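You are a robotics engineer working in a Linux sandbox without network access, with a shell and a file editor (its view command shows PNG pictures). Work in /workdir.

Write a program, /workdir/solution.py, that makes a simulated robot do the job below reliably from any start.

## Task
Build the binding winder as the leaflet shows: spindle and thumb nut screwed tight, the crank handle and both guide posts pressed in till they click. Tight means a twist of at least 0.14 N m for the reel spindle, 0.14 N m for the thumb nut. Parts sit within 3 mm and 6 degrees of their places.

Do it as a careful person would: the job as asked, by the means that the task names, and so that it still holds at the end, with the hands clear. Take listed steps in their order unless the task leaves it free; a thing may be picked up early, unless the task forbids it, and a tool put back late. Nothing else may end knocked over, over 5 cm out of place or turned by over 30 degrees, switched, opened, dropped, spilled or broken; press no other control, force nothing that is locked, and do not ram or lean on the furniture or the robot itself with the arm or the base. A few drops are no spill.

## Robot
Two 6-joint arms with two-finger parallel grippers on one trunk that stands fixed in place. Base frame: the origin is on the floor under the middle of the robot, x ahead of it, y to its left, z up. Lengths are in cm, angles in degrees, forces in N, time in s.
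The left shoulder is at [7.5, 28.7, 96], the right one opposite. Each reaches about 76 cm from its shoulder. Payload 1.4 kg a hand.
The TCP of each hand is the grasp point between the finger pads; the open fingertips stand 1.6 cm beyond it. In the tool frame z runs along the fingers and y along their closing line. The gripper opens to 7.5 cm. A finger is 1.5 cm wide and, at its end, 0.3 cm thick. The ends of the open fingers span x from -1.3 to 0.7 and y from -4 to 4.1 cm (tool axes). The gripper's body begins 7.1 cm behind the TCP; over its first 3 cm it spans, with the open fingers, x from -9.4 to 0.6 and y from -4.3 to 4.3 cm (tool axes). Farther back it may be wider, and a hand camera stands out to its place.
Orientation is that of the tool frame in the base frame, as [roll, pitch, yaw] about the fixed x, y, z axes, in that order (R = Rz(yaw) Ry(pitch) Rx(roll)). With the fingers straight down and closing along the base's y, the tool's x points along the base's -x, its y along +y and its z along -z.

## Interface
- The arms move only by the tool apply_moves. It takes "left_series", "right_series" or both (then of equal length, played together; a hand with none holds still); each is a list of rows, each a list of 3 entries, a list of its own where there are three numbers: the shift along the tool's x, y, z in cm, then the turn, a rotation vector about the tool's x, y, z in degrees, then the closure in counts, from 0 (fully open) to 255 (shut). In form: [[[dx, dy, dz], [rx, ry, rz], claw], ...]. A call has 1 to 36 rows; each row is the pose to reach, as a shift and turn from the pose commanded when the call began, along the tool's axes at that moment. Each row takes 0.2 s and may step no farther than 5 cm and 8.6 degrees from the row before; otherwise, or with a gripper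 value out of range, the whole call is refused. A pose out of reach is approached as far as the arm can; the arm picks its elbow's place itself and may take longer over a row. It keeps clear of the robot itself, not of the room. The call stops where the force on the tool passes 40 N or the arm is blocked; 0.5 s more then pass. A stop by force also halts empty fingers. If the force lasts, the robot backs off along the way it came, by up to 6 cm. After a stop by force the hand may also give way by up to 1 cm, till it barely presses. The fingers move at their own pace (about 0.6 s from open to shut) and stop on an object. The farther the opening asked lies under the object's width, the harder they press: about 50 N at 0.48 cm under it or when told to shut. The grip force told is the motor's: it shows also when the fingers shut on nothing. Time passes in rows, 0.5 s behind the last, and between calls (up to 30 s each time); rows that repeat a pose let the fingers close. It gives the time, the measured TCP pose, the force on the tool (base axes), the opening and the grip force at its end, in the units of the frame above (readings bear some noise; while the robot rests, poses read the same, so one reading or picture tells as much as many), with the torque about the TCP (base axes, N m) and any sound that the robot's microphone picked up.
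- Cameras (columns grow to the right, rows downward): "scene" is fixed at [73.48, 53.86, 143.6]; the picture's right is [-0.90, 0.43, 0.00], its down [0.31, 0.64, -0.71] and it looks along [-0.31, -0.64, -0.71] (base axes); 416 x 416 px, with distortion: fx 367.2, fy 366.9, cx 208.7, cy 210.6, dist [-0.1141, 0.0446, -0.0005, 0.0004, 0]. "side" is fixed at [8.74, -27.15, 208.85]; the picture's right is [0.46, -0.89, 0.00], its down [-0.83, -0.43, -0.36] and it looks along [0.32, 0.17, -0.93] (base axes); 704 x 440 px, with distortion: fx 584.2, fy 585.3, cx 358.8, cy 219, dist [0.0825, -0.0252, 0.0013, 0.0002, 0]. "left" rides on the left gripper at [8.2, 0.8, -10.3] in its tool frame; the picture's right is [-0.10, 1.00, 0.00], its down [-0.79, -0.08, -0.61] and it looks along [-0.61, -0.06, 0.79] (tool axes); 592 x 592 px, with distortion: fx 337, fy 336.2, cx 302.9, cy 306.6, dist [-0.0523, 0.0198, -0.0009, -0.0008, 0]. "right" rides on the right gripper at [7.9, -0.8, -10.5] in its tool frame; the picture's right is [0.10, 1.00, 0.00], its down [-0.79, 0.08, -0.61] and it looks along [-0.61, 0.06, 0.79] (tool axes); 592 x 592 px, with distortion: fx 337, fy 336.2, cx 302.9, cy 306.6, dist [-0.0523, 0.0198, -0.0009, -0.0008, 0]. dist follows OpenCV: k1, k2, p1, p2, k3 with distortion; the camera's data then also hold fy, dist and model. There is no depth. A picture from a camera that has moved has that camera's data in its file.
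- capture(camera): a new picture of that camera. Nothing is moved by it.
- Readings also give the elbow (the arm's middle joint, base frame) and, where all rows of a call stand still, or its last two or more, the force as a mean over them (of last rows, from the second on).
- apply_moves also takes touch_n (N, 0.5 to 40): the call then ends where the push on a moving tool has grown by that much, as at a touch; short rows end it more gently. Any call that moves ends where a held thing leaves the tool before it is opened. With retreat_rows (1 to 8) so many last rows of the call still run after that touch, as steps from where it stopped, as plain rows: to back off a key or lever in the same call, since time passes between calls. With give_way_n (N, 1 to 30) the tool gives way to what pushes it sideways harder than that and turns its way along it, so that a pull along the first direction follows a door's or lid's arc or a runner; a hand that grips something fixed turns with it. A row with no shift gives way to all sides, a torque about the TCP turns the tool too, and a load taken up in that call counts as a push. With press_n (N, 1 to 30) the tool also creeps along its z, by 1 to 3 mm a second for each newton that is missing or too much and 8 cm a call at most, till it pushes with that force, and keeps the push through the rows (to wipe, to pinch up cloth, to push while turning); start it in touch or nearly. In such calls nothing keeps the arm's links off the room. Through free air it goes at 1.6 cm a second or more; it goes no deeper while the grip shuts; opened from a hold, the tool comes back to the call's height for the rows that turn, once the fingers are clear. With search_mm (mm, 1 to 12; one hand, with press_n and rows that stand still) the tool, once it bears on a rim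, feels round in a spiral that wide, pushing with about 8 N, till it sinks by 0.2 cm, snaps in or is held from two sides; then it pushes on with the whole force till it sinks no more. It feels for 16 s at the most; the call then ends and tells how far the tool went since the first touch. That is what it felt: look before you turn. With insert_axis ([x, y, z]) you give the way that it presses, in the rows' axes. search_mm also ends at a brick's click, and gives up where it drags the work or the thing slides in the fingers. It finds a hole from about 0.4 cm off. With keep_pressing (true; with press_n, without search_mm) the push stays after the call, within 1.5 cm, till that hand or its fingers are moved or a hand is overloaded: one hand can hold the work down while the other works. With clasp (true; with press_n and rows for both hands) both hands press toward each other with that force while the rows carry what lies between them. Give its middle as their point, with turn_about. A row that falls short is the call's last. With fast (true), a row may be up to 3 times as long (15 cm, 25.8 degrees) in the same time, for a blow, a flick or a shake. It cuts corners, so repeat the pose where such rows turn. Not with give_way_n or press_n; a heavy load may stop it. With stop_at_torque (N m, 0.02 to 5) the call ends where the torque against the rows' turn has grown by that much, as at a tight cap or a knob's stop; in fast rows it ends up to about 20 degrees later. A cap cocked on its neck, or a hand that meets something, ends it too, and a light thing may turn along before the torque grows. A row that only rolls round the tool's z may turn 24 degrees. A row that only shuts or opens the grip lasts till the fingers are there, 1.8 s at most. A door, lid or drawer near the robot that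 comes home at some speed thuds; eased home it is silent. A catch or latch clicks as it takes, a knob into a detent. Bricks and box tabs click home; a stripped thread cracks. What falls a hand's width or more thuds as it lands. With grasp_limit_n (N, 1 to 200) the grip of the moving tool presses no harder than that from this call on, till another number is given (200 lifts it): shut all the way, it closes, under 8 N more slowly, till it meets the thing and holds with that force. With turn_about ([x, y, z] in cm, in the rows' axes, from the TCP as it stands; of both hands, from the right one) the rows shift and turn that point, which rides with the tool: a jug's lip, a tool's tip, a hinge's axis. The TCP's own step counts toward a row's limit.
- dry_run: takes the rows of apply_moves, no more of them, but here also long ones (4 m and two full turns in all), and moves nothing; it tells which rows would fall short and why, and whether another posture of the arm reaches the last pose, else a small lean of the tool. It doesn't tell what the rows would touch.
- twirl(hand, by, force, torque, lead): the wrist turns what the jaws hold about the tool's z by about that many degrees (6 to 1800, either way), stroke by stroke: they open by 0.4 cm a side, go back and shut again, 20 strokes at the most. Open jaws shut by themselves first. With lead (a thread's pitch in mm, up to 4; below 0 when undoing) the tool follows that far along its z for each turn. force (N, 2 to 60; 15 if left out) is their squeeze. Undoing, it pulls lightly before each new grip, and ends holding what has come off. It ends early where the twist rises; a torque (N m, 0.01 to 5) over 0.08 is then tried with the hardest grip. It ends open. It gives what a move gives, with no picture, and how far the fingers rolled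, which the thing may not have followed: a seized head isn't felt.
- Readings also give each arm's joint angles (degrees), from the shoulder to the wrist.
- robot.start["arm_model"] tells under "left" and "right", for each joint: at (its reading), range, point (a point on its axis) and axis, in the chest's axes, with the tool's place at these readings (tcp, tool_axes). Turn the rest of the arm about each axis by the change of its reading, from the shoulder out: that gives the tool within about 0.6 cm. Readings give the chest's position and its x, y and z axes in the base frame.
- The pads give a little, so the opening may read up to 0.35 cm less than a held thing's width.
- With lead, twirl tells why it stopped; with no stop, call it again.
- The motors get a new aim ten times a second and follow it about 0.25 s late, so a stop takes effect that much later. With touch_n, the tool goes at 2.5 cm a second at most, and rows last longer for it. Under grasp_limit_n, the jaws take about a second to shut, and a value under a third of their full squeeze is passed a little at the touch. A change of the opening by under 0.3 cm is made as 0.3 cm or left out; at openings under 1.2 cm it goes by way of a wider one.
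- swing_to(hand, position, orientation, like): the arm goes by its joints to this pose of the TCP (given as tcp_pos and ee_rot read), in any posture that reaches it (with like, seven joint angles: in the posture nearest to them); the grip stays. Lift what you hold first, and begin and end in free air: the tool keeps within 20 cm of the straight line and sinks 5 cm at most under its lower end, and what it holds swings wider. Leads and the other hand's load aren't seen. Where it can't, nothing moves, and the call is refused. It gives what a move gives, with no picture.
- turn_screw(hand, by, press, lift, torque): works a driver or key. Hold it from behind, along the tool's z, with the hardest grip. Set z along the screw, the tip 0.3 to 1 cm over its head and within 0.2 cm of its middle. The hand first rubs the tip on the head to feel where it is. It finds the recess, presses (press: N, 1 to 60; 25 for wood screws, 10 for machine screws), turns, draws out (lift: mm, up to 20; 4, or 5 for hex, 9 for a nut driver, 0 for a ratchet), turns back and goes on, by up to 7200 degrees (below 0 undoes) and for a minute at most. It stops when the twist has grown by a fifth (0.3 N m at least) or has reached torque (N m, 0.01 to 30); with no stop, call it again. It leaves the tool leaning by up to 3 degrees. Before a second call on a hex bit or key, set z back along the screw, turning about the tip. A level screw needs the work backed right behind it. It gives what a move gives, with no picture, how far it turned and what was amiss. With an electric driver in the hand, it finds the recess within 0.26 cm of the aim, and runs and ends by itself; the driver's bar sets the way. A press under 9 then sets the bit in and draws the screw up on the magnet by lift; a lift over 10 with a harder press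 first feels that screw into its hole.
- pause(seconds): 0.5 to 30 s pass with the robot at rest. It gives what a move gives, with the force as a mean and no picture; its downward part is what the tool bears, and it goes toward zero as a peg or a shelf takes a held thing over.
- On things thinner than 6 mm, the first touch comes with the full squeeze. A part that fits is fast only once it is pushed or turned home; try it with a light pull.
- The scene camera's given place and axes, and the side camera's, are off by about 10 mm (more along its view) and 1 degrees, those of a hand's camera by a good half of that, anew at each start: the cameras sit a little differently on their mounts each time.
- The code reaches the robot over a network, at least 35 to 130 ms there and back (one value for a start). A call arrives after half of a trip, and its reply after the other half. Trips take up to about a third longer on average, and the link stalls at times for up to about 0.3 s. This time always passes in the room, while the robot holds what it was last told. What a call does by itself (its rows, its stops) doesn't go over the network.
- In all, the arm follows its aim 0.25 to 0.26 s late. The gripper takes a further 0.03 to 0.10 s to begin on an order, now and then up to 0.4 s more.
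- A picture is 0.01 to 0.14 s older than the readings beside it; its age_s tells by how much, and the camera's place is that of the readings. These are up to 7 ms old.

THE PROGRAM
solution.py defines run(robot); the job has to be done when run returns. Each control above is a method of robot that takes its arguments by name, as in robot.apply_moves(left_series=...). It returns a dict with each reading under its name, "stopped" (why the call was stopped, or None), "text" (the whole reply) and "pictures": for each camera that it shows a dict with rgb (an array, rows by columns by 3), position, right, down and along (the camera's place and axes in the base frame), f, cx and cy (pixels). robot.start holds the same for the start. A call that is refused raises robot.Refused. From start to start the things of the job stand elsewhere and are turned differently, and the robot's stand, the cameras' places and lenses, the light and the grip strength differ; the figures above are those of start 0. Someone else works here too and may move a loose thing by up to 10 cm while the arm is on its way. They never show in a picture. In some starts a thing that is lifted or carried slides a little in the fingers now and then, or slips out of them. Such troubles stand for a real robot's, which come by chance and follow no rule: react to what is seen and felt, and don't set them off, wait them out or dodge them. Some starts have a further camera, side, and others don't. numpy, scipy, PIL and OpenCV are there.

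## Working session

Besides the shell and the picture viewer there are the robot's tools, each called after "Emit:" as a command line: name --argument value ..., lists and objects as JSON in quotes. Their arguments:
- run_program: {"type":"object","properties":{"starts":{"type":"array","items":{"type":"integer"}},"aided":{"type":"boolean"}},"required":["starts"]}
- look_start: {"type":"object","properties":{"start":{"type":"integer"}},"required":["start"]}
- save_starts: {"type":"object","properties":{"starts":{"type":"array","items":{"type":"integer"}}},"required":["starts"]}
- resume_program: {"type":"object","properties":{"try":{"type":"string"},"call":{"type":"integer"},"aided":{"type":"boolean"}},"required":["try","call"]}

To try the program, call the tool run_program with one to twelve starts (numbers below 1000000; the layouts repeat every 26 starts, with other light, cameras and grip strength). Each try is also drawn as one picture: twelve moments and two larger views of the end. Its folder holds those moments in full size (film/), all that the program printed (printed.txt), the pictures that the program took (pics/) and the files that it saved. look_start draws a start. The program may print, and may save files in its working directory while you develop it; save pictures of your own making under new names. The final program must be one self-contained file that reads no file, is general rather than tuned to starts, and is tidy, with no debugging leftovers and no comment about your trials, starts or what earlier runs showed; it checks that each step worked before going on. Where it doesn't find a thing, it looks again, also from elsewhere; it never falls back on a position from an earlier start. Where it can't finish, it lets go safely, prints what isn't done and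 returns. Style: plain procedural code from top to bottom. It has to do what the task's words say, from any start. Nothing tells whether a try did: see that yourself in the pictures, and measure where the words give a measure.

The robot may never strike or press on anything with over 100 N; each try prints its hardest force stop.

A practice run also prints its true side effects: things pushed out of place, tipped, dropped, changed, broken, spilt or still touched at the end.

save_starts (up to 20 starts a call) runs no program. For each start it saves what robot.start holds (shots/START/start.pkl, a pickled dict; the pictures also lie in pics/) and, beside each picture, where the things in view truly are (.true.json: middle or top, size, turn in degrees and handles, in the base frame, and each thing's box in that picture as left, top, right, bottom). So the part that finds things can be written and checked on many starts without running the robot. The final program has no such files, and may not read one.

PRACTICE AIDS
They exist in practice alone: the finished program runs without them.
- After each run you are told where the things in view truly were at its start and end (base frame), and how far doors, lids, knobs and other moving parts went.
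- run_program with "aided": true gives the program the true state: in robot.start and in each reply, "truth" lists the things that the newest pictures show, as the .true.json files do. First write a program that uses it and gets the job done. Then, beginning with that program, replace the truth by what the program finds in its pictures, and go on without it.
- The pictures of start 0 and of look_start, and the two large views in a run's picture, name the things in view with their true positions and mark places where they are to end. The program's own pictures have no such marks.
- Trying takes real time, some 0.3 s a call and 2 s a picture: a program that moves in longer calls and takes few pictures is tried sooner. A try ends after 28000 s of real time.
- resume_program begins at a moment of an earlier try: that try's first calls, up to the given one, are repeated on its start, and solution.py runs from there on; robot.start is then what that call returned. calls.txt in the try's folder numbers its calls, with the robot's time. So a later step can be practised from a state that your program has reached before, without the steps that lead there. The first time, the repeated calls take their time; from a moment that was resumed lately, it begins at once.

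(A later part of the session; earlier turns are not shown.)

```bash
cd /workdir && cat src/c_shapes.py src/d_grid.py src/e_fit.py
```

```text
# ---------------------------------------------------------------- shapes

def circle(radius, z, x=0.0, y=0.0, count=16):
    a = np.arange(count) * 2 * np.pi / count
    return np.column_stack([x + radius * np.cos(a), y + radius * np.sin(a), np.full(count, z)])


def corners(x, y, z):
    return np.array([[a, b, c] for a in x for b in y for c in z], float)


def hull(points):
    """A convex body: its faces' planes, its vertices and its bounding ball."""
    points = np.asarray(points, float)
    middle = (points.min(0) + points.max(0)) / 2
    return SimpleNamespace(planes=np.unique(ConvexHull(points).equations.round(5), axis=0), points=points,
                           middle=middle, radius=norm(points - middle).max())


def skin(body, spacing):
    """Points all over a convex body, about that far apart."""
    points = [body.points]
    for triangle in body.points[ConvexHull(body.points).simplices]:
        n = int(2 * norm(triangle - np.roll(triangle, 1, 0)).max() / spacing) + 1
        points.append(np.array([(i, j, n - i - j) for i in range(n + 1) for j in range(n + 1 - i)]) @ triangle / n)
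    points = np.vstack(points)
    return points[np.unique(np.round(points / spacing), axis=0, return_index=True)[1]]


def shape(cones=(), holes=(), box=None):
    """Cones are (r0, r1, z0, z1, x, y), holes (r, z, x, y); a box is its length, width and height."""
    cones = [tuple(c) + (0, 0)[:6 - len(c)] for c in cones]
    bodies = [hull(np.vstack([circle(r0, z0, x, y), circle(r1, z1, x, y)])) for r0, r1, z0, z1, x, y in cones]
    if box:
        bodies.append(hull(corners((-box[0] / 2, box[0] / 2), (-box[1] / 2, box[1] / 2), (0, box[2]))))
    rims = {(r, z, x, y) for r0, r1, z0, z1, x, y in cones for r, z in ((r0, z0), (r1, z1))}
    rims |= {tuple(h) + (0, 0)[:4 - len(h)] for h in holes}
    return SimpleNamespace(cones=cones, rims=sorted(rims), box=box, bodies=bodies, top=max(b.points[:, 2].max() for b in bodies),
                           skin=np.vstack([skin(b, 1.5) for b in bodies]))


#DIMS
BASE_TOP = 2.7
STUD = np.array([4.5, 0, BASE_TOP])
POST_HOLES = np.array([[-6.0, 2.5, BASE_TOP], [-10.0, -2.5, BASE_TOP]])
BLOCK_SEATS = np.array([[x, 0, .6] for x in (-4.2, 0, 4.2)])
SOCKET = np.array([4.3, 0, 2.0])
SHAPES = {
    "base": shape([(.4, .4, BASE_TOP, 3.95, *STUD[:2]), (.4, .3, 3.95, 4.1, *STUD[:2])],
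                  [(.37, BASE_TOP, *hole[:2]) for hole in POST_HOLES], (26, 13.6, BASE_TOP)),
    "block": shape([], [(.33, 1.8, *seat[:2]) for seat in BLOCK_SEATS], (13, 4.5, 1.8)),
    "spindle": shape([(1.8, 1.8, 0, 1.6), (1.8, 1.6, 1.6, 1.8), (.6, .6, 1.8, 10.7), (.32, .32, 10.7, 11.95)], [(.4, 0)]),
    "spacer": shape([(2, 2, 0, .9)], [(.62, .9), (.62, 0)]),
    "teal": shape([(5.6, 5.6, 0, .33), (1.5, 1.5, .33, 1.58)], [(.6, 1.58), (.6, 0)]),
    "roll": shape([(2.8, 2.8, 0, 5.8)], [(1.63, 5.8), (1.63, 0)]),
    "cream": shape([(1.5, 1.5, 0, .88), (5.62, 5.62, .88, 1.16), (1.35, 1.35, 1.16, 2.38), (.93, .93, 1.16, SOCKET[2], *SOCKET[:2])],
                   [(.6, 2.38), (.32, SOCKET[2], *SOCKET[:2])]),
    "nut": shape([(1, 1, 0, .5), (1.45, 1.45, .5, 1.45)], [(.37, 1.45), (.37, 0)]),
    "crank": shape([(.15, .26, 0, .15), (.26, .26, .15, .75), (.7, .94, .75, 3.3), (.94, .58, 3.3, 3.63)]),
    "post": shape([(.35, .35, 0, 1.2), (.7, .7, 1.2, 10.65), (.7, .52, 10.65, 10.92)]),
}
#END

# One finger, with its pad at y = 0, and the rest of the hand; all in the tool frame.
FINGER = [hull([(-.6, 0, 1.55), (.55, 0, 1.55), (-.6, .3, 1.55), (.55, .3, 1.55), (-2.6, .9, -.8), (.6, .9, -.8),
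                (-5.1, 0, -3.5), (-5.1, 2.3, -3.5), (-5.1, 0, -6.2), (-5.1, 3.0, -6.2), (.8, 0, -6.2), (.8, 3.0, -6.2), (.8, 2.6, -5)]),
          hull([(-5.1, y, z) for y in (0, 2.6) for z in (-3.5, -7.1)] + [(-9.4, y, z) for y in (0, 2.6) for z in (-5.3, -7.1)])]
FINGERS = {1: FINGER, -1: [hull(body.points * [1, -1, 1]) for body in FINGER]}
PALM = [hull(corners((-9.4, .8), (-4.4, 4.4), (-8.8, -6.2))),
        hull(np.vstack([circle(3.1, z, -4.4, count=8) for z in (-8.8, -20)])),
        hull(corners((-1.5, 7), (-1.2, 1.2), (-12.8, -12))),
        hull(corners((-1.1, 1.1), (-2.1, 2.1), (-1.1, 1.1)) @ spin(1, 37.6) + (8.4, 0, -12.2))]
FINGER_SKIN = np.vstack([skin(FINGER[0], 1.3), skin(FINGER[1], 2)] + [body.points for body in FINGER])
PALM_SKIN = np.vstack([skin(body, 2.2) for body in PALM] + [PALM[3].points])


def hand_bodies(T, gap, camera=True):
    fingers = [(T @ pose((0, s * gap / 2, 0)), body) for s in (1, -1) for body in FINGERS[s]]
    return fingers + [(T, body) for body in PALM[:4 if camera else 2]]


def hand_skin(gap):
    finger = FINGER_SKIN + [0, gap / 2, 0]
    return np.vstack([finger, finger * [1, -1, 1], PALM_SKIN])


def blocked(points, eye, bodies, margin):
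    """Which points lie behind one of the convex bodies, grown by margin, as seen from eye."""
    hidden = np.zeros(len(points), bool)
    way = unit(points - eye)
    for T, body in bodies:
        middle = carry(T, body.middle) - eye
        k = np.nonzero(~hidden & (middle @ middle - np.maximum(way @ middle, 0) ** 2 < (body.radius + .5) ** 2))[0]
        if len(k):
            normals = body.planes[:, :3] @ T[:3, :3].T
            near = (points[k] - T[:3, 3]) @ normals.T + body.planes[:, 3] - margin
            rate = (eye - points[k]) @ normals.T
            t = -near / np.where(np.abs(rate) < 1e-9, 1e-9, rate)
            hidden[k] = np.where(rate < 0, t, 0).max(1).clip(0) < np.where(rate >= 0, t, 1).min(1).clip(max=1)
    return hidden


def outline(form, eye, spacing):
    """Points on the edges of a shape as seen from eye, and the edges' directions; all in the shape's frame."""
    points, ways = [], []

    def add_line(a, b):
        count = int(norm(b - a) / spacing) + 1
        points.append(a + np.outer((np.arange(count) + .5) / count, b - a))
        ways.append(np.tile(unit(b - a), (count, 1)))

    for r, z, x, y in form.rims:
        ring = circle(r, z, x, y, int(np.clip(6.3 * r / spacing, 10, 90)))
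        points.append(ring)
        ways.append(np.cross(UP, ring - (x, y, z)) / r)
    for r0, r1, z0, z1, x, y in form.cones:
        level = eye[:2] - (x, y)
        edge_on = (r0 + (r1 - r0) * (eye[2] - z0) / (z1 - z0)) / max(norm(level), 1e-6)
        if abs(edge_on) < 1:
            for a in np.radians(heading(level)) + np.arccos(edge_on) * np.array([1, -1]):
                out = np.array([np.cos(a), np.sin(a), 0])
                add_line(r0 * out + (x, y, z0), r1 * out + (x, y, z1))
    if form.box:
        c = form.bodies[-1].points
        for i, j in [(i, i + bit) for i in range(8) for bit in (1, 2, 4) if not i & bit]:
            add_line(c[i], c[j])
    points, ways = np.vstack(points), np.vstack(ways)
    seen = ~blocked(points, eye, [(np.eye(4), body) for body in form.bodies], -.01)
    return points[seen], ways[seen]


# ---------------------------------------------------------------- cameras and the mat's grid

def make_view(picture):
    U, _, V = np.linalg.svd(np.column_stack([picture["right"], picture["down"], picture["along"]]))
    K = np.array([[picture["f"], 0, picture["cx"]], [0, picture.get("fy", picture["f"]), picture["cy"]], [0, 0, 1.0]])
    return SimpleNamespace(T=pose(picture["position"], U @ V), K=K, dist=np.array(picture.get("dist", np.zeros(5)), float),
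                           rgb=picture["rgb"], smooth=cv2.GaussianBlur(picture["rgb"].astype(np.float32), (0, 0), 1.0))


def project(view, points, T=None):
    """Pixels of world points; what lies behind or far beside the camera lands outside the picture."""
    T = view.T if T is None else T
    c = (np.asarray(points, float) - T[:3, 3]) @ T[:3, :3]
    x, y = c[..., 0] / np.maximum(c[..., 2], 1e-3), c[..., 1] / np.maximum(c[..., 2], 1e-3)
    k1, k2, p1, p2, k3 = view.dist
    r2 = np.minimum(x * x + y * y, 2.2)
    g = 1 + r2 * (k1 + r2 * (k2 + r2 * k3))
    bent = np.stack([x * g + 2 * p1 * x * y + p2 * (r2 + 2 * x * x), y * g + p1 * (r2 + 2 * y * y) + 2 * p2 * x * y], -1)
    return np.where(c[..., 2:] > 1, np.clip(bent, -5, 5), -5) * view.K[[0, 1], [0, 1]] + view.K[:2, 2]


def rays(view, pixels):
    flat = cv2.undistortPointsIter(np.asarray(pixels, float).reshape(-1, 1, 2), view.K, view.dist, None, None, (3, 20, 1e-9))
    return np.column_stack([flat.reshape(-1, 2), np.ones(len(flat))])


def drop(T, directions, z=MAT_Z):
    """Where camera rays meet a level plane."""
    d = directions @ T[:3, :3].T
    return T[:2, 3] + d[:, :2] * ((z - T[2, 3]) / np.minimum(d[:, 2], -.02))[:, None]


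def in_picture(view, pixels, margin=3):
    return ((pixels > margin) & (pixels < np.array(view.rgb.shape[1::-1]) - 1 - margin)).all(-1)


def pick_pixels(image, pixels):
    flat = np.asarray(pixels, np.float32).reshape(-1, 2)
    padded = np.resize(flat, (len(flat) // 1024 + 1, 1024, 2))
    values = cv2.remap(image, padded, None, cv2.INTER_LINEAR, borderMode=cv2.BORDER_REPLICATE)
    return values.reshape((-1,) + image.shape[2:])[:len(flat)].reshape(pixels.shape[:-1] + image.shape[2:])


def is_blue(colours):
    r, g, b = np.moveaxis(colours, -1, 0)
    return (b > 1.28 * r + 3) & (b > 1.13 * g) & (g > 1.08 * r)


def grid_points(view):
    """Points on the mat's light lines, and the lines' directions there."""
    blue = cv2.morphologyEx(is_blue(view.smooth).astype(np.uint8), cv2.MORPH_CLOSE, np.ones((3, 3), np.uint8))
    inside = cv2.erode(blue, np.ones((7, 7), np.uint8), borderValue=0) > 0
    if inside.sum() < 500:
        return np.zeros((0, 2)), np.zeros((0, 2))
    light = np.log(view.rgb.astype(np.float32).sum(2) + 30)
    gx, gy, xx, xy, yy = (gaussian_filter(light, 1.4, order=o) for o in ((0, 1), (1, 0), (0, 2), (1, 1), (2, 0)))
    angle = .5 * np.arctan2(-2 * gaussian_filter(xy * inside, 2.5), -gaussian_filter((xx - yy) * inside, 2.5))
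    nx, ny = np.cos(angle), np.sin(angle)
    ridge = -(xx * nx * nx + 2 * xy * nx * ny + yy * ny * ny)
    offset = (gx * nx + gy * ny) / np.maximum(ridge, 1e-9)
    y, x = np.nonzero(inside & (np.abs(offset) < .55) & (ridge > max(.004, 2.5 * np.median(np.abs(ridge[inside])))))
    if len(x) < 50:
        return np.zeros((0, 2)), np.zeros((0, 2))
    points = np.column_stack([x + (nx * offset)[y, x], y + (ny * offset)[y, x]])
    some = points[::1 + len(points) // 3000]
    reach, near = cKDTree(points).query(some, 9)
    centred = points[near] - points[near].mean(1, keepdims=True)
    spread, way = np.linalg.eigh(np.einsum("nki,nkj->nij", centred, centred) / 9)
    straight = (spread[:, 0] < .12) & (reach[:, -1] < 9)
    return some[straight], way[straight, :, 1]


def whole_cells(view, T):
    """By how many cells the camera must shift for the mat's border to fit, and how clear that is."""
    shift, clear = np.zeros(2), np.zeros(2)
    cells = np.array([0, -1, 1, -2, 2])
    for a in (0, 1):
        along = np.arange(-MAT_HALF[1 - a], MAT_HALF[1 - a], .25)
        X = np.zeros((5, 2, 2, len(along), 3)) + [*world.mat, MAT_Z]
        X[..., 1 - a] += along
        X[..., a] += (np.outer([-1, 1], MAT_HALF[a] + np.array([-.45, .45])) - CELL * cells[:, None, None])[..., None]
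        pixels = project(view, X, T)
        blue, seen = is_blue(pick_pixels(view.smooth, pixels)), in_picture(view, pixels).all(2)
        score = (seen * (1 * (blue[:, :, 0] & ~blue[:, :, 1]) - blue[:, :, 1])).sum((1, 2)) - 3 * np.abs(cells)
        shift[a], clear[a] = CELL * cells[np.argmax(score)], np.diff(np.sort(score))[-1]
    return shift, clear


def locate_on_grid(view, rough):
    """The camera's pose and its covariance from the grid alone, or None. A rough start is first searched around."""
    pixels, way = grid_points(view)
    if len(pixels) < 40:
        return None
    at, along, across = rays(view, pixels), rays(view, pixels + way), rays(view, pixels + way[:, ::-1] * [1, -1])
    spot = drop(view.T, at)
    keep = (norm(drop(view.T, across) - spot) < CELL / 7) & (np.abs(spot - world.mat) < MAT_HALF + (9 if rough else -1.5)).all(1)
    at, along, across = at[keep], along[keep], across[keep]
    if len(at) < (300 if rough else 40):
        return None
    n, origin, d = np.arange(len(at)), world.mat + [CELL / 2, 0], np.zeros(6)

    def slants(turn):
        T = nudged(view.T, np.r_[turn, 0, 0, 0])
        a, b = drop(T, along) - drop(T, at), drop(T, across) - drop(T, at)
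        axis = (np.abs(a[:, 1]) < np.abs(a[:, 0])).astype(int)
        return np.degrees(np.arctan(a[n, axis] / (b[n, axis] + 1e-12))), axis

    if rough:
        d[:3] = least_squares(lambda turn: np.r_[slants(turn)[0], turn] / 3, d[:3], loss="cauchy").x
    slant, axis = slants(d[:3])
    good = np.abs(slant) < 8
    if good.sum() < 30:
        return None
    if rough:
        spot = drop(nudged(view.T, d), at)
        weight = good / (1 + (norm(spot - np.median(spot[good], axis=0)) / 8) ** 2)
        lifts = np.arange(-2.5, 2.51, .1)
        waves = weight * np.exp(2j * np.pi / CELL * np.outer(1 + lifts / (view.T[2, 3] - MAT_Z), (spot - view.T[:2, 3])[n, axis]))
        waves = np.column_stack([waves[:, axis == a].sum(1) for a in (0, 1)])
        best = np.argmax(np.abs(waves).sum(1))
        d[3:5] = (origin - view.T[:2, 3] - np.angle(waves[best]) * CELL / 2 / np.pi + CELL / 2) % CELL - CELL / 2
        d[5] = lifts[best]

    def misses(d):
        T = nudged(view.T, d)
        spot = drop(T, at)
        off = ((spot - origin)[n, axis] + CELL / 2) % CELL - CELL / 2
        return (off / np.maximum(np.abs((drop(T, across) - spot)[n, axis]), 1e-3))[good]

    loose = np.array([3, 3, 3, 1.5, 1.5, 1.5]) * (1 if rough else .3)
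    for scale in (3, 1.5, .6):
        fit = least_squares(lambda d: np.r_[misses(d) / scale, d / loose], d, loss="cauchy", max_nfev=15)
        d = fit.x
    if np.mean(np.abs(misses(d)) < 1) < .75:
        return None
    clear = np.full(2, np.inf)
    if rough:
        shift, clear = whole_cells(view, nudged(view.T, d))
        d[3:5] += shift
    lines = fit.jac[:-6]
    return nudged(view.T, d), np.linalg.inv(lines.T @ lines / 8 + np.diag(1 / (3 * loose) ** 2)), clear


def camera_model(hand, q, side, x):
    return true_tool(hand, q, side, x) @ camera_mount(hand, x)


def camera_slopes(hand, q, side):
    """The modelled camera poses, and how they move with each error parameter."""
    x = world.arm[hand].error
    T = camera_model(hand, q, side, x)
    slopes = [gap_between(camera_model(hand, q, side, x + e * 1e-4), T) / 1e-4 for e in np.eye(len(x))]
    return T, np.stack(slopes, -1)


def joint_scatter(slopes):
    """The covariance of the camera's pose that no calibration removes."""
    J = slopes[..., :6] * JOINT_NOISE
    return J @ np.swapaxes(J, -1, -2) + np.diag([.02] * 3 + [.012] * 3) ** 2


def calibrate(hand):
    """Fits the arm's error model to all the pictures located so far."""
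    arm = world.arm[hand]
    q, side, T, cov = (np.array(column) for column in zip(*arm.sights))
    for _ in range(3 if len(q) < 12 else 1):
        model, slopes = camera_slopes(hand, q, side)
        white = np.linalg.inv(np.linalg.cholesky(cov + joint_scatter(slopes)))
        miss, A = (white @ gap_between(T, model)[..., None])[..., 0], white @ slopes
        step = np.zeros(30)
        weight = np.ones(len(q))
        for _ in range(4):
            normal = np.einsum("n,nki,nkj->ij", weight, A, A) + np.diag(ERROR_SPREAD ** -2)
            step = np.linalg.solve(normal, np.einsum("n,nki,nk->i", weight, A, miss) + (ERROR_MEAN - arm.error) / ERROR_SPREAD ** 2)
            weight = 1 / (1 + ((miss - A @ step) ** 2).sum(1) / 25)
        arm.error, arm.spread = arm.error + step, np.linalg.inv(normal)


def look(hand, loaded=False):
    """Takes a hand picture and locates it. Unless the hand bears on something, it refines the calibration."""
    arm = world.arm[hand]
    view = make_view(world.robot.capture(camera=hand)["pictures"][hand])
    view.hand = hand
    model, slopes = camera_slopes(hand, arm.q, arm.side)
    doubt = slopes @ arm.spread @ slopes.T
    rough = loaded or np.sqrt(np.diag(doubt))[:3].max() > .25
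    view.T = model
    found = locate_on_grid(view, rough) or (None if rough else locate_on_grid(view, True))
    view.located = found is not None
    if found:
        T, cov, clear = found
        sure = np.sqrt(np.diag(doubt))[3:5] < .45
        T[:2, 3] -= sure * CELL * np.round((T[:2, 3] - model[:2, 3]) / CELL)
        view.located = (sure | (clear > 12)).all()
    if view.located:
        if not loaded and np.sqrt(np.diag(cov))[:3].max() < .3:
            arm.sights.append((arm.q, arm.side, T, cov))
            calibrate(hand)
            model, slopes = camera_slopes(hand, arm.q, arm.side)
        prior = joint_scatter(slopes) * (25 if loaded else 2) + slopes @ arm.spread @ slopes.T
        pull = np.linalg.solve(prior + cov, gap_between(T, model))
        view.T = nudged(model, prior @ pull)
        arm.slack = JOINT_NOISE ** 2 * (25 if loaded else 2) * (slopes[:, :6].T @ pull)
        view.miss = gap_between(T, model)
    else:
        view.T = tool(hand) @ camera_mount(hand, arm.error)
    view.tool = view.T @ inv(camera_mount(hand, arm.error))
    view.hands = {h: (view.tool if h == hand else tool(h), world.arm[h].gap) for h in HANDS}
    return view


# ---------------------------------------------------------------- fitting shapes to pictures

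def form_of(name):
    return SHAPES[name.rstrip("12")]


def place_of(name):
    """A thing's pose in the world, also while a hand holds it."""
    for hand, arm in world.arm.items():
        if arm.held == name:
            return tool(hand) @ arm.grip
    return world.things[name]


def bodies_except(*names):
    return [(place_of(name), body) for name in world.things if name not in names for body in form_of(name).bodies]


def visible_edges(view, name, T):
    """Edge points of a thing at T that the view shows: in the thing's frame, as pixels, and the edges' normals."""
    eye = view.T[:3, 3]
    form = form_of(name)
    spacing = max(norm(eye - T[:3, 3]) / view.K[0, 0] * 4, .5 if form.box else 0)
    local, ways = outline(form, carry(inv(T), eye), spacing)
    points = carry(T, local)
    pixels = project(view, points)
    along = project(view, points + .05 * ways @ T[:3, :3].T) - pixels
    k = np.nonzero(in_picture(view, pixels, 8) & (norm(along) > 1e-4))[0]
    k = k[~blocked(points[k], eye, [b for hand, (S, gap) in view.hands.items() for b in hand_bodies(S, gap, hand != view.hand)], .1)]
    k = k[~blocked(points[k], eye, bodies_except(name), -.06)]
    return local[k], pixels[k], unit(along[k])[:, ::-1] * [1, -1]


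def contrast(view, pixels, normals):
    """How sharply the colour changes across an edge at these pixels, relative to the brightness."""
    a, b = pick_pixels(view.smooth, pixels + normals), pick_pixels(view.smooth, pixels - normals)
    return norm(a - b) / (norm(a + b) / 2 + 60)


def find_edges(view, pixels, normals, reach):
    """How far along each normal the nearest clear edge lies, and how clear it is (0 to 1)."""
    steps = np.arange(-reach - .5, reach + .51, .5)
    across = pixels[:, None] + steps[:, None] * normals[:, None]
    along = 1.5 * normals[:, None, ::-1] * [1, -1]
    sharp = sum(contrast(view, across + k * along, normals[:, None]) for k in (-1, 0, 1)) / 3
    left, middle, right = sharp[:, :-2], sharp[:, 1:-1], sharp[:, 2:]
    score = ((middle >= left) & (middle > right)) * np.minimum(middle, .2 + .2 * middle) * np.exp(-(steps[1:-1] / reach) ** 2)
    n, k = np.arange(len(pixels)), score.argmax(1)
    fine = .25 * (left - right)[n, k] / np.minimum((left - 2 * middle + right)[n, k], -1e-9)
    return steps[k + 1] + fine.clip(-.25, .25), (score[n, k] > 0) * np.clip((middle[n, k] - .025) / .08, 0, 1)


def frame_in(view, hand):
    return np.eye(4) if hand is None else view.hands[hand][0]


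def best_of(name, candidates, views, hand=None):
    """How well the edges agree at each of several poses near the first."""
    score = np.zeros(len(candidates))
    for view in views:
        F = frame_in(view, hand)
        local, _, normals = visible_edges(view, name, F @ candidates[0])
        if len(local):
            k = slice(None, None, len(local) // 150 + 1)
            pixels = project(view, carry(F @ candidates, local[k]))
            score += np.minimum(contrast(view, pixels, 1.5 * normals[k]), .3).sum(1)
    return score


def fit_pose(name, T, views, spread, hand=None, reaches=(6, 4, 3, 2, 2), about=None):
    """Fits a thing's pose (in the tool frame, if hand is given) to the edges in the views.

    spread tells how far it may be from T, as a turn about the point `about` on its axis and a shift.
    Returns the pose, the share of its outline that was found, and the pose's covariance."""
    pivot = pose((0, 0, form_of(name).top / 2 if about is None else about))
    start, d, share = T @ pivot, np.zeros(6), 0
    prior = np.diag(np.asarray(spread, float) ** -2) if np.ndim(spread) == 1 else np.linalg.inv(spread)
    normal = prior
    for reach in reaches:
        T, rows, misses, weights = nudged(start, d) @ inv(pivot), [], [], []
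        trials = nudged(start, d + np.eye(6) * 1e-3) @ inv(pivot)
        for view in views:
            F = frame_in(view, hand)
            local, pixels, normals = visible_edges(view, name, F @ T)
            if len(local) > 3:
                miss, clear = find_edges(view, pixels, normals, reach)
                rows.append((((project(view, carry(F @ trials, local)) - pixels) * normals).sum(-1) / 1e-3).T)
                misses.append(miss)
                weights.append(clear)
        if not rows:
            return T, 0, np.linalg.inv(prior)
        A, miss, clear = np.vstack(rows), np.concatenate(misses), np.concatenate(weights)
        step = np.zeros(6)
        for scale in (reach / 2, reach / 3, reach / 3):
            weight = .5 * clear / (1 + ((miss - A @ step) / scale) ** 2) ** 2
            normal = (A.T * weight) @ A + prior
            step = np.linalg.solve(normal, A.T @ (weight * miss) - prior @ d)
        d = d + step
        share = np.mean((clear > .3) & (np.abs(miss - A @ step) < 1.2))
    return nudged(start, d) @ inv(pivot), share, np.linalg.inv(normal)
```

```bash
cd /workdir && cat src/f_space.py src/g_survey.py src/h_plan.py src/i_act.py
```

```text
# ---------------------------------------------------------------- free space and ways through it

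MAP_STEP, MAP_CORNER, MAP_SIZE = .25, np.array([-10.0, -90.0]), np.array([480, 720])
MARGINS = np.array([0, .25, .5, 1, 1.5, 2.25], np.float32)
AZIMUTHS = np.arange(-180, 180, 10.0)
PARKED = np.array([42, -8, 100, 72, 0, 0.0])


def relief(*without, extra=()):
    """The heights of the table and all on it, grown sideways by each of the margins."""
    x, y = (MAP_CORNER[i] + MAP_STEP * np.indices(MAP_SIZE)[i] for i in (0, 1))
    ahead, aside = x - world.mat[0], y - world.mat[1]
    leaflet = (np.abs(aside) < 27) * np.clip((ahead - MAT_HALF[0] - 1) * 1.5, 0, 28)
    beside_mat = 35 * ((np.abs(aside) > MAT_HALF[1] + 14) & (ahead > -6))
    own_shelf = (x < 18) * 12 + (x < 11) * 20
    heights = (MAT_Z + np.max([leaflet, beside_mat, own_shelf, 0 * x + world.unseen], axis=0)).astype(np.float32)
    held = [arm.held for arm in world.arm.values()]
    for T, body in bodies_except(*without, *held) + list(extra):
        points = carry(T, body.points)
        patch = np.zeros_like(heights)
        cells = cv2.convexHull(np.rint((points[:, :2] - MAP_CORNER) / MAP_STEP * 16).astype(np.int32)[:, ::-1].copy())
        heights = np.maximum(heights, cv2.fillConvexPoly(patch, cells, float(points[:, 2].max()), shift=4))
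    discs = [cv2.getStructuringElement(cv2.MORPH_ELLIPSE, (2 * int(m / MAP_STEP) + 1,) * 2) for m in MARGINS]
    return np.stack([cv2.dilate(heights, disc) for disc in discs], -1)


def clearance(ground, points):
    cells = np.clip(np.rint((points[..., :2] - MAP_CORNER) / MAP_STEP).astype(int), 0, MAP_SIZE - 1)
    return np.minimum(MARGINS, points[..., 2:].astype(np.float32) - ground[cells[..., 0], cells[..., 1]]).max(-1)


def link_skin(hand, q):
    joints = chain(hand, q)[1][..., 2:5, :]
    middles = np.array([[1, 0, 0], [.75, .25, 0], [.5, .5, 0], [.25, .75, 0], [0, 1, 0], [0, .5, .5], [0, 0, 1]]) @ joints
    return (middles[..., None, :] + 4.5 * np.vstack([np.eye(3), -np.eye(3)])).reshape(joints.shape[:-2] + (-1, 3))


def arm_skin(hand, q, gap=None):
    """Points on the arm, the hand and what it holds."""
    arm = world.arm[hand]
    points = hand_skin(arm.gap if gap is None else gap)
    if arm.held:
        points = np.vstack([points, carry(arm.grip, form_of(arm.held).skin)])
    return np.concatenate([carry(true_tool(hand, q, 0, arm.error), points), link_skin(hand, q)], -2)


def apart(hand, points):
    """How near these points of an arm come to the other arm."""
    other = arm_skin(OTHER[hand], world.arm[OTHER[hand]].q)
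    return cKDTree(other).query(points, distance_upper_bound=8)[0].min(-1)


def joint_line(*corners):
    return np.vstack([np.linspace(a, b, int(np.abs(b - a).max() / 2) + 2)[k > 0:] for k, (a, b) in enumerate(zip(corners, corners[1:]))])


def route(hand, goal):
    """A joint path to goal that keeps clear of everything, over it where needed; None if there is none."""
    start, ground = world.arm[hand].q, relief()
    near = min(1.4, clearance(ground, arm_skin(hand, np.array([start, goal]))).min() - .3)
    ways = [(start, goal)]
    for lift in (5, 10, 16, 24, 34):
        a, b = (np.array([q[0], max(q[1] - lift, min(q[1], -25)), *q[2:]]) for q in (start, goal))
        ways.append((start, a, b, goal))
        tucked = [np.r_[q[0], PARKED[1:4], q[4:]] for q in (start, goal)]
        ways += [(start, a, *tucked, b, goal)] * (lift > 12)
    for way in ways:
        path = joint_line(*way)
        points = arm_skin(hand, path)
        moved = np.minimum(norm(points - points[0]), norm(points - points[-1]))
        if (clearance(ground, points) >= np.where(moved < 3, near, 1.4)).all() and apart(hand, points[1:]).min() > 3:
            return path
    return None


def travel(hand, goal, opening=None):
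    """Takes the arm through free air to these joint readings."""
    path = route(hand, goal)
    if path is None and not is_parked(OTHER[hand]) and world.arm[OTHER[hand]].held is None:
        park(OTHER[hand])
        path = route(hand, goal)
    if path is None:
        raise Trouble("no free way for the " + hand + " arm")
    rows = paced(hand, path, 2.6 if world.arm[hand].held else 3.8)
    if opening is not None:
        opening = np.where(np.arange(len(rows)) < len(rows) // 2, world.arm[hand].opening, opening)
    if not drive(hand, rows, opening):
        raise Trouble("the " + hand + " arm was stopped on its way")


def parking(hand):
    return PARKED * [SIDE[hand], 1, 1, 1, 1, 1]


def is_parked(hand):
    return np.abs(world.arm[hand].q - parking(hand)).max() < 4


def park(hand):
    if not is_parked(hand):
        travel(hand, parking(hand))


def strain(q, room):
    """How awkward a posture is."""
    return np.where(room > .3, 3 * np.exp(-room / 5) + (q[..., 4] / 60) ** 2 + (q[..., 5] / 110) ** 2, np.inf)


def viewpoints(hand, point, distance, azimuth, pitch, aside=18):
    """Joint readings from which the hand's camera sees a point, the best first, with their costs."""
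    D, A, P = (a.ravel() for a in np.meshgrid(distance * np.array([1, 1.2, 1.5, 1.9]), AZIMUTHS, np.arange(-30, 61, 10.0)))
    R = tool_axes(A, P)
    sight = R @ spin(1, -aside)[:, 2]
    T = pose(point - D[:, None] * sight - R @ world.arm[hand].mount[:3, 3], R)
    q, room = joints_for(hand, T)
    cost = strain(q, room - 2) + (wrap(A - azimuth) / 30) ** 2 + ((P - pitch) / 20) ** 2 + 4 * (D / distance - 1)
    k = np.argsort(cost)[:min(150, np.isfinite(cost).sum())]
    points = arm_skin(hand, q[k], 7.5)
    k = k[(clearance(relief(), points).min(-1) > 1.6) & (apart(hand, points) > 4.5)] if len(k) else k
    return [(cost[i], q[i], point - D[i] * sight[i]) for i in k]


# ---------------------------------------------------------------- finding the things

def find_mat(views):
    """The middle of the blue mat, from pictures of any cameras."""
    x, y = np.meshgrid(np.arange(15, 100, .5), np.arange(-70, 70, .5), indexing="ij")
    votes = np.zeros(x.shape, np.float32)
    for view in views:
        pixels = project(view, np.stack([x, y, 0 * x + MAT_Z], -1))
        colours = pick_pixels(view.smooth, pixels)
        pale = (colours.min(-1) > .75 * colours.max(-1)) & (colours.min(-1) > 90)
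        votes += in_picture(view, pixels) * (is_blue(colours) - .5 * pale - .05)
    score = cv2.boxFilter(votes, -1, tuple(int(n) for n in 4 * MAT_HALF[::-1] + 1), normalize=False, borderType=cv2.BORDER_CONSTANT)
    if score.max() < 800:
        raise Trouble("the mat is not in view")
    best = np.unravel_index(score.argmax(), score.shape)
    return np.array([x[best], y[best]])


def survey(hand):
    """Looks over this hand's side of the mat from many postures."""
    views = []
    for ahead, aside, turn, pitch, distance in ((-9, 27, -25, 5, 30), (7, 29, 25, 25, 30), (9, 14, -35, 30, 28), (-11, 12, 40, -10, 27),
                                                (-2, 22, 0, 45, 34), (10, 2, 30, 35, 30), (-10, -2, -40, 10, 27), (3, -8, 0, 25, 32),
                                                (-13, 20, -70, 15, 27), (0, 8, 65, 15, 27)):
        point = np.array([world.mat[0] + ahead, world.mat[1] + SIDE[hand] * aside, MAT_Z])
        found = viewpoints(hand, point, distance, heading(point - shoulder(hand)) + SIDE[hand] * turn, pitch)
        if found:
            travel(hand, found[0][1], 7.5)
            views.append(look(hand))
    return views


# For each thing: its colour, the height at which to look for it, and its size there.
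LOOKS = {"base": ("wood", 2.5, (26, 13.6)), "block": ("wood", 1.6, (13, 4.5)), "teal": ("teal", .3, (11.2,)),
         "cream": ("cream", 1.0, (11.2,)), "roll": ("pink", 5.6, (5.6,)), "spacer": ("red", .6, (4,)),
         "nut": ("brass", 1.0, (3,)), "spindle": ("black", 1.6, (3.4, 1.9)), "crank": ("black", .9, (2.8, 1.8)),
         "post": ("steel", .7, (9.6, 1.4))}
# For things that can lie: the slope of the axis from upright, and the place on it that stays at a known height.
LYING = {"spindle": (98, .9, 1.88), "crank": (84.5, 2.3, .85), "post": (90, 6, .7)}


def colour_of(view, kind):
    """Where the picture shows that colour, once the mat has been given its usual blue."""
    sample = view.smooth[::4, ::4].reshape(-1, 3)
    blue = is_blue(sample)
    r, g, b = np.moveaxis(view.smooth * ([60, 85, 130] / np.median(sample[blue], axis=0) if blue.sum() > 50 else 1) + 1, -1, 0)
    green, blue = g / r, b / r
    grey = (np.abs(green - 1.06) < .15) & (np.abs(blue - 1.15) < .3)
    return {"wood": (green > .7) & (green < .93) & (blue > .5) & (blue < green - .08), "teal": (green > 1.5) & (b < 1.25 * g),
            "cream": grey & (r > 175), "pink": (green > .42) & (green < .88) & (blue > green - .02), "red": (green < .48) & (blue < .55),
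            "brass": (green > .62) & (green < .98) & (blue < .48), "black": (blue < 1.55) & (green > .85) & (g < 72),
            "steel": grey & (r > 55) & (r < 140)}[kind]


def unexplained(view, name):
    """The pixels that show neither a hand nor another known thing."""
    free = np.ones(view.rgb.shape[:2], np.uint8)
    hands = [b for hand, (S, gap) in view.hands.items() for b in hand_bodies(S, gap, hand != view.hand)]
    for T, body in hands + bodies_except(name):
        points = carry(T, body.points)
        pixels = project(view, points[(points - view.T[:3, 3]) @ view.T[:3, 2] > 1])
        if len(pixels) > 2:
            cv2.fillConvexPoly(free, cv2.convexHull(np.rint(pixels).astype(np.int32)), 0)
    return cv2.erode(free, np.ones((5, 5), np.uint8))


def votes_for(name, kind, points, views):
    """The share of the views in which each point has that colour."""
    hits, seen = 0, .4
    for view in views:
        pixels = project(view, points)
        weight = in_picture(view, pixels) * pick_pixels(unexplained(view, name), pixels) / (1 + (norm(points - view.T[:3, 3]) / 50) ** 4)
        hits, seen = hits + weight * pick_pixels(colour_of(view, kind).astype(np.float32), pixels), seen + weight
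    return hits / seen


def best_patch(name, views):
    """Where on the table the thing's colour fills its outline best, and how that is turned."""
    kind, height, size = LOOKS[name.rstrip("12")]
    x, y = np.meshgrid(np.arange(-23, 24, .25) + world.mat[0], np.arange(-47, 47, .25) + world.mat[1], indexing="ij")
    votes = votes_for(name, kind, np.stack([x, y, 0 * x + MAT_Z + height], -1), views).astype(np.float32)
    span = np.arange(-int(2 * size[0]) - 10, int(2 * size[0]) + 11) * .25
    cells = np.stack(np.meshgrid(span, span, indexing="ij"), -1)
    best = (0, None, 0)
    for yaw in np.arange(-90, 90, 5.0) if len(size) == 2 else [0]:
        outside = (np.abs(cells @ spin(2, yaw)[:2, :2]) - np.divide(size, 2)).max(-1) if len(size) == 2 else norm(cells) - size[0] / 2
        inner, rim = outside < 0, (outside > .3) & (outside < 1.5)
        score = cv2.filter2D(votes, -1, (inner / inner.sum() - .8 * rim / rim.sum()).astype(np.float32))
        k = np.unravel_index(score.argmax(), score.shape)
        best = max(best, (score[k], np.array([x[k], y[k], MAT_Z]), yaw), key=lambda found: found[0])
    return best


def lying(name, spot, yaw):
    """A thing lying on the mat, its axis toward yaw, its stoutest place over the spot."""
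    slope, along, height = LYING[name.rstrip("12")]
    return pose([spot[0], spot[1], MAT_Z + height], spin(2, yaw) @ spin(1, slope)) @ pose((0, 0, -along))


def guesses(name, views):
    """Rough poses of a thing on the table, from its colour."""
    score, spot, yaw = best_patch(name, views)
    if score < .2:
        return []
    if name == "spindle":
        yaws = np.arange(0, 360, 3.0)
        shafts = np.array([carry(lying(name, spot, a), np.outer(np.arange(3, 11.5, .5), UP)) for a in yaws])
        steel = votes_for(name, "steel", shafts, views).mean(1)
        return [lying(name, spot, yaws[np.argmax(steel + np.roll(steel, 1) + np.roll(steel, -1))]), pose(spot)]
    if name in ("crank", "post1", "post2"):
        return [lying(name, spot, yaw + turn) for turn in ((0, 180, 25, 205, -25, 155) if name == "crank" else (0, 180))]
    return [pose(spot, spin(2, yaw + turn)) for turn in ((0, 180) if name == "base" else (0,))]


def nearest_views(views, point, count):
    shown = [v for v in views if in_picture(v, project(v, point), 15) and not blocked(point[None], v.T[:3, 3], hand_bodies(*v.hands[v.hand], False), .3)[0]]
    return sorted(shown, key=lambda v: norm(v.T[:3, 3] - point))[:count]


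def middle_of(name, T):
    return carry(T, form_of(name).top / 2 * UP)


def settle_fit(name, T, views, loose=1.0):
    """Fits a thing that rests somewhere near T. Returns its pose and the share of its outline that was found."""
    views = nearest_views(views, middle_of(name, T), 8)
    upright = tilt(T) < 30
    spread = [.5, .5, 4 * loose, loose / 2, loose / 2, .1] if upright else [3, 3, 12 * loose, loose / 2, loose / 2, .06]
    T, share, _ = fit_pose(name, T, views, spread, about=None if upright else LYING[name.rstrip("12")][1])
    if name == "cream":
        turns = T @ pose(R=spin(2, np.arange(0, 360, 4.0)))
        T, share, _ = fit_pose(name, turns[np.argmax(socket_scores(turns, views))], views, spread, reaches=(3, 2, 2))
    return T, share


def socket_scores(turns, views):
    """How much darker than the disc the cream flange is where its socket's hole would be."""
    score = np.zeros(len(turns))
    for view in views:
        pixels = project(view, carry(turns, SOCKET[None])[:, 0])
        light = pick_pixels(view.smooth, pixels).sum(-1)
        shown = in_picture(view, pixels) & (pick_pixels(unexplained(view, "cream"), pixels) > 0)
        if shown.any():
            score += shown * np.clip(1 - light / np.median(light[shown]), -.05, .4)
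    return score


def find_in(name, views):
    """Finds a thing in the views. Tells whether it did."""
    if name.startswith("post") and "block" in world.things:
        taken = [world.things[other][:3, 3] for other in ("post1", "post2") if other != name and other in world.things]
        starts = [T for T in world.things["block"] @ pose(BLOCK_SEATS) if all(norm(T[:3, 3] - p) > 1 for p in taken)]
        T, share = max((settle_fit(name, T, views, .2) for T in starts), key=lambda fit: fit[1])
        if share > .5:
            world.things[name] = T
            return True
    T, share = max((settle_fit(name, T, views) for T in guesses(name, views)), key=lambda fit: fit[1], default=(None, 0))
    if share > .4:
        world.things[name] = T
    world.share = share
    return share > .4


# ---------------------------------------------------------------- choosing holds

# Where a part may be gripped: its width there, the height on its axis, and what speaks against it.
# For flat parts, the height is that of the face which the fingertips must stay above.
GRIPS = {"spindle": [(1.2, 4, 0), (1.2, 6.5, .2), (1.2, 9.3, .6), (3.6, .9, 1)], "roll": [(5.6, 3.6, 0), (5.6, 4.8, .5)],
         "crank": [(1.75, 2.4, 0)], "post": [(1.4, 9.3, 0), (1.4, 6.5, .3)],
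         "spacer": [(4, 0, 0)], "teal": [(3, .33, 0)], "cream": [(2.7, 1.16, 0)], "nut": [(2.95, .15, 0)]}
FLAT = ("spacer", "teal", "cream", "nut")
PAD = np.array([0, 0, 1.0])
ELBOW_ROOM = .8


def opening_for(hold):
    return min(7.5, hold.width + 2 * ELBOW_ROOM)


def holds_on(name):
    """The ways to grip a part, each with its tool poses all round the part's axis, in the part's frame."""
    found, form = [], form_of(name)
    for width, height, cost in GRIPS[name.rstrip("12")]:
        for pitch in np.arange(-35, 63, 2.5) if name in FLAT else np.arange(-150, 151, 5.0):
            lean = np.radians(pitch)
            level = height + (name in FLAT) * (.2 + .55 * (np.cos(lean) + abs(np.sin(lean))))
            hold = SimpleNamespace(width=width, pitch=pitch, height=level, cost=cost + (pitch / 90) ** 2,
                                   poses=pose(level * UP, tool_axes(AZIMUTHS, pitch)) @ pose(-PAD))
            points = carry(inv(hold.poses[0]), form.skin)
            depth = [(carry(inv(T), points) @ body.planes[:, :3].T + body.planes[:, 3]).max(1).min()
                     for T, body in hand_bodies(np.eye(4), opening_for(hold))]
            if min(depth[:4]) > .08 and min(depth[4:]) > .5:
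                found.append(hold)
    return found


def way_off(T):
    """The direction nearest to straight up in which open fingers leave what is between them."""
    return unit(UP - T[..., :3, 1] * T[..., 2:3, 1])


def pose_costs(hand, poses, gap, ground, rise):
    """How awkward it is to have the tool at these poses and to rise from them; infinite where it can't be done."""
    q, room = joints_for(hand, poses)
    room = np.minimum(room, joints_for(hand, pose(rise * way_off(poses)) @ poses)[1])
    cost = strain(q, room) + (poses[..., 2, 1] / .25) ** 2
    k = np.nonzero(cost < 12)
    if len(k[0]):
        points = hand_skin(gap)
        comfort = np.clip(.25 + .15 * (norm(points[:, [0, 2]] - [0, 1.5]) - .6), .25, 1.5)
        ease = np.minimum((clearance(ground, carry(poses[k], points)) / comfort).min(-1), clearance(ground, link_skin(hand, q[k])).min(-1))
        cost[k] += np.where(ease > .28, 6 * (1 - np.minimum(ease, 1)) ** 2, np.inf)
    return np.where(cost < 12, cost, np.inf)


def hold_costs(holds, stops, ground):
    """For each hand, hold, stop and azimuth: the cost of holding a part there. A stop is (pose, rise, cost)."""
    table = np.zeros((2, len(holds), len(stops), len(AZIMUTHS)))
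    for gap in {opening_for(hold) for hold in holds}:
        k = [i for i, hold in enumerate(holds) if opening_for(hold) == gap]
        poses, own = np.array([holds[i].poses for i in k]), np.array([holds[i].cost for i in k])
        for h, hand in enumerate(HANDS):
            for s, (T, rise, cost) in enumerate(stops):
                table[h, k, s] = pose_costs(hand, T @ poses, gap, ground, rise) + cost + own[:, None] / 2
    return table


def free_spots(name, ground):
    """Poses in which a part can be put down on the mat for a new grip."""
    spots = []
    ahead, aside = (a.ravel() for a in np.meshgrid(np.arange(-14, 15, 2.0), np.arange(-34, 35, 2.0)))
    points = np.column_stack([ahead + world.mat[0], aside + world.mat[1], 0 * ahead + MAT_Z])
    starts = [] if name == "crank" else [pose()]
    starts += [shifted(lying(name, (0, 0), yaw), -MAT_Z * UP) for yaw in range(0, 360, 30) if name in ("spindle", "crank")]
    for start in starts:
        footprint = (carry(start, form_of(name).skin) * [1, 1, 0] + 1.6 * UP) + points[:, None]
        on_mat = (np.abs(footprint[..., :2] - world.mat) < MAT_HALF - 1).all((1, 2))
        cells = np.rint((footprint[..., :2] - MAP_CORNER) / MAP_STEP).astype(int)
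        free = points[on_mat & (ground[cells[..., 0], cells[..., 1], -1] < MAT_Z + .01).all(1)]
        for wish in ((40, 0), (50, 0), (42, 22), (42, -20), (52, 24), (50, -24)) if len(free) else ():
            T = shifted(start, free[np.argmin(norm(free[:, :2] - wish))])
            spots += [T] * all(np.abs(T - other).max() > .1 for other in spots)
    return spots


def plan_move(name, goals):
    """The first pick and place on the best way to one of the goals, by way of the mat where one grip won't do."""
    holds, ground = holds_on(name), relief(name)
    start = hold_costs(holds, [(world.things[name], 3, 0)], ground)[:, :, 0]
    end = hold_costs(holds, goals, ground)
    direct = start.min(2) + end.min((2, 3))
    stops, best = goals, direct.min()
    if best > 9:
        spots = [(T, 3, 0) for T in free_spots(name, ground)]
        relay = hold_costs(holds, spots, ground)
        each = relay.min(3).reshape(-1, len(spots))
        onward = (each + end.min((2, 3)).reshape(-1, 1)).min(0, initial=np.inf) + 6
        onward = np.minimum(onward, ((each[:, :, None] + each[:, None]).min(0) + onward + 6).min(1, initial=np.inf))
        if (start.min(2).reshape(-1, 1) + each + onward).min(initial=np.inf) < best:
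            stops, end = spots, relay + onward[:, None]
    total = start.min(2) + end.min((2, 3))
    if not np.isfinite(total.min()):
        raise Trouble("no grip reaches both the " + name + " and its place")
    h, i = np.unravel_index(total.argmin(), total.shape)
    s, a = np.unravel_index(end[h, i].argmin(), end[h, i].shape)
    return SimpleNamespace(hand=HANDS[h], hold=holds[i], pick=holds[i].poses[start[h, i].argmin()], final=stops is goals,
                           goal=stops[s][0], rise=stops[s][1], tool=stops[s][0] @ holds[i].poses[a], cost=total.min())


# ---------------------------------------------------------------- looking, picking and placing

def sight_is_free(hand, eye, points, *names):
    other = world.arm[OTHER[hand]]
    return ~blocked(points, eye, hand_bodies(tool(OTHER[hand]), other.gap) + bodies_except(*names), .1)


def look_at(hand, points, names, azimuth, pitch=20, distance=17):
    """Takes the hand's camera to where it sees these points well, and looks."""
    points = np.reshape(points, (-1, 3))
    found = viewpoints(hand, points.mean(0), distance, azimuth, pitch)
    found = sorted(found, key=lambda f: f[0] + 25 * (1 - sight_is_free(hand, f[2], points, *names).mean()))
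    for _, q, _ in found[:8]:
        if route(hand, q) is not None:
            travel(hand, q, 7.5)
            return [look(hand)]
    return []


def above(hand, T, gap, least=2.5):
    """The pose over T from which the hand can travel, as far as the arm reaches."""
    arm, ground = world.arm[hand], relief()
    poses = pose(np.arange(0, 16, .5)[:, None] * way_off(T)) @ T
    q, room = joints_for(hand, poses)
    free = clearance(ground, arm_skin(hand, q, gap)).min(-1) > 1.45
    k = np.nonzero(np.r_[room[1:] < .2, True] | (free & (np.arange(len(q)) * .5 >= least)))[0][0]
    return poses[k]


def rise(hand, least=2.5):
    glide(hand, above(hand, tool(hand), world.arm[hand].gap, least), 1.0)


def seated_grip(name, grip, hold):
    """A part's pose in the tool frame, once the closing fingers have centred it."""
    point, axis = carry(grip, hold.height * UP), grip[:3, 2]
    level = unit(axis * [1, 0, 1])
    return shifted(turned(grip, point, np.degrees(np.cross(axis, level))), (0, -point[1], 0))


def pick(name, plan, force):
    hand, arm, opening = plan.hand, world.arm[plan.hand], opening_for(plan.hold)
    travel(hand, joints_for(hand, above(hand, world.things[name] @ plan.pick, opening))[0], opening)
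    view = look(hand)
    T, share, _ = fit_pose(name, world.things[name], [view], [.3, .3, .5, .08, .08, .03])
    note("pick", name, share, gap_between(T, world.things[name]), view=view)
    grasp = T @ plan.pick
    glide(hand, shifted(grasp, .25 * way_off(grasp)), .5)
    note("over", gap_between(tool(hand), grasp))
    n = home_in(hand, grasp, carry(grasp, PAD), .15, height_tolerance=.1)
    note("at", n, gap_between(tool(hand), grasp))
    set_fingers(hand, 0, force, 7)
    note("shut", arm.gap, world.reply[hand + "_grasp_force"], gap_between(tool(hand), grasp))
    arm.held, arm.hold, arm.grip = name, plan.hold, seated_grip(name, inv(tool(hand)) @ T, plan.hold)
    rise(hand)
    view = look(hand)
    G, share, _ = fit_pose(name, arm.grip, [view], [.5, 2, .5, .15, .1, .15], hand, about=plan.hold.height)
    note("held", share, gap_between(G, arm.grip), arm.gap, view=view)
    arm.grip = G


def release(hand):
    arm = world.arm[hand]
    world.things[arm.held] = place_of(arm.held)
    arm.held = None
    set_fingers(hand, opening_for(arm.hold), 200)


def sight_held(hand, views):
    arm = world.arm[hand]
    G, share, cov = fit_pose(arm.held, arm.grip, views, [1, 3, 1, .3, .15, .3], hand, about=arm.hold.height)
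    note("sight", share, gap_between(G, arm.grip), np.sqrt(np.diag(cov)), view=views)
    arm.grip = G


def tool_for(hand, goal, near):
    """The tool pose that has the held part at goal, turned about the part's axis to be like the pose near."""
    T = goal @ inv(world.arm[hand].grip)
    M = goal[:3, :3].T @ near[:3, :3] @ T[:3, :3].T @ goal[:3, :3]
    return turned(T, goal[:3, 3], goal[:3, 2] * np.degrees(np.arctan2(M[1, 0] - M[0, 1], M[0, 0] + M[1, 1])))
```

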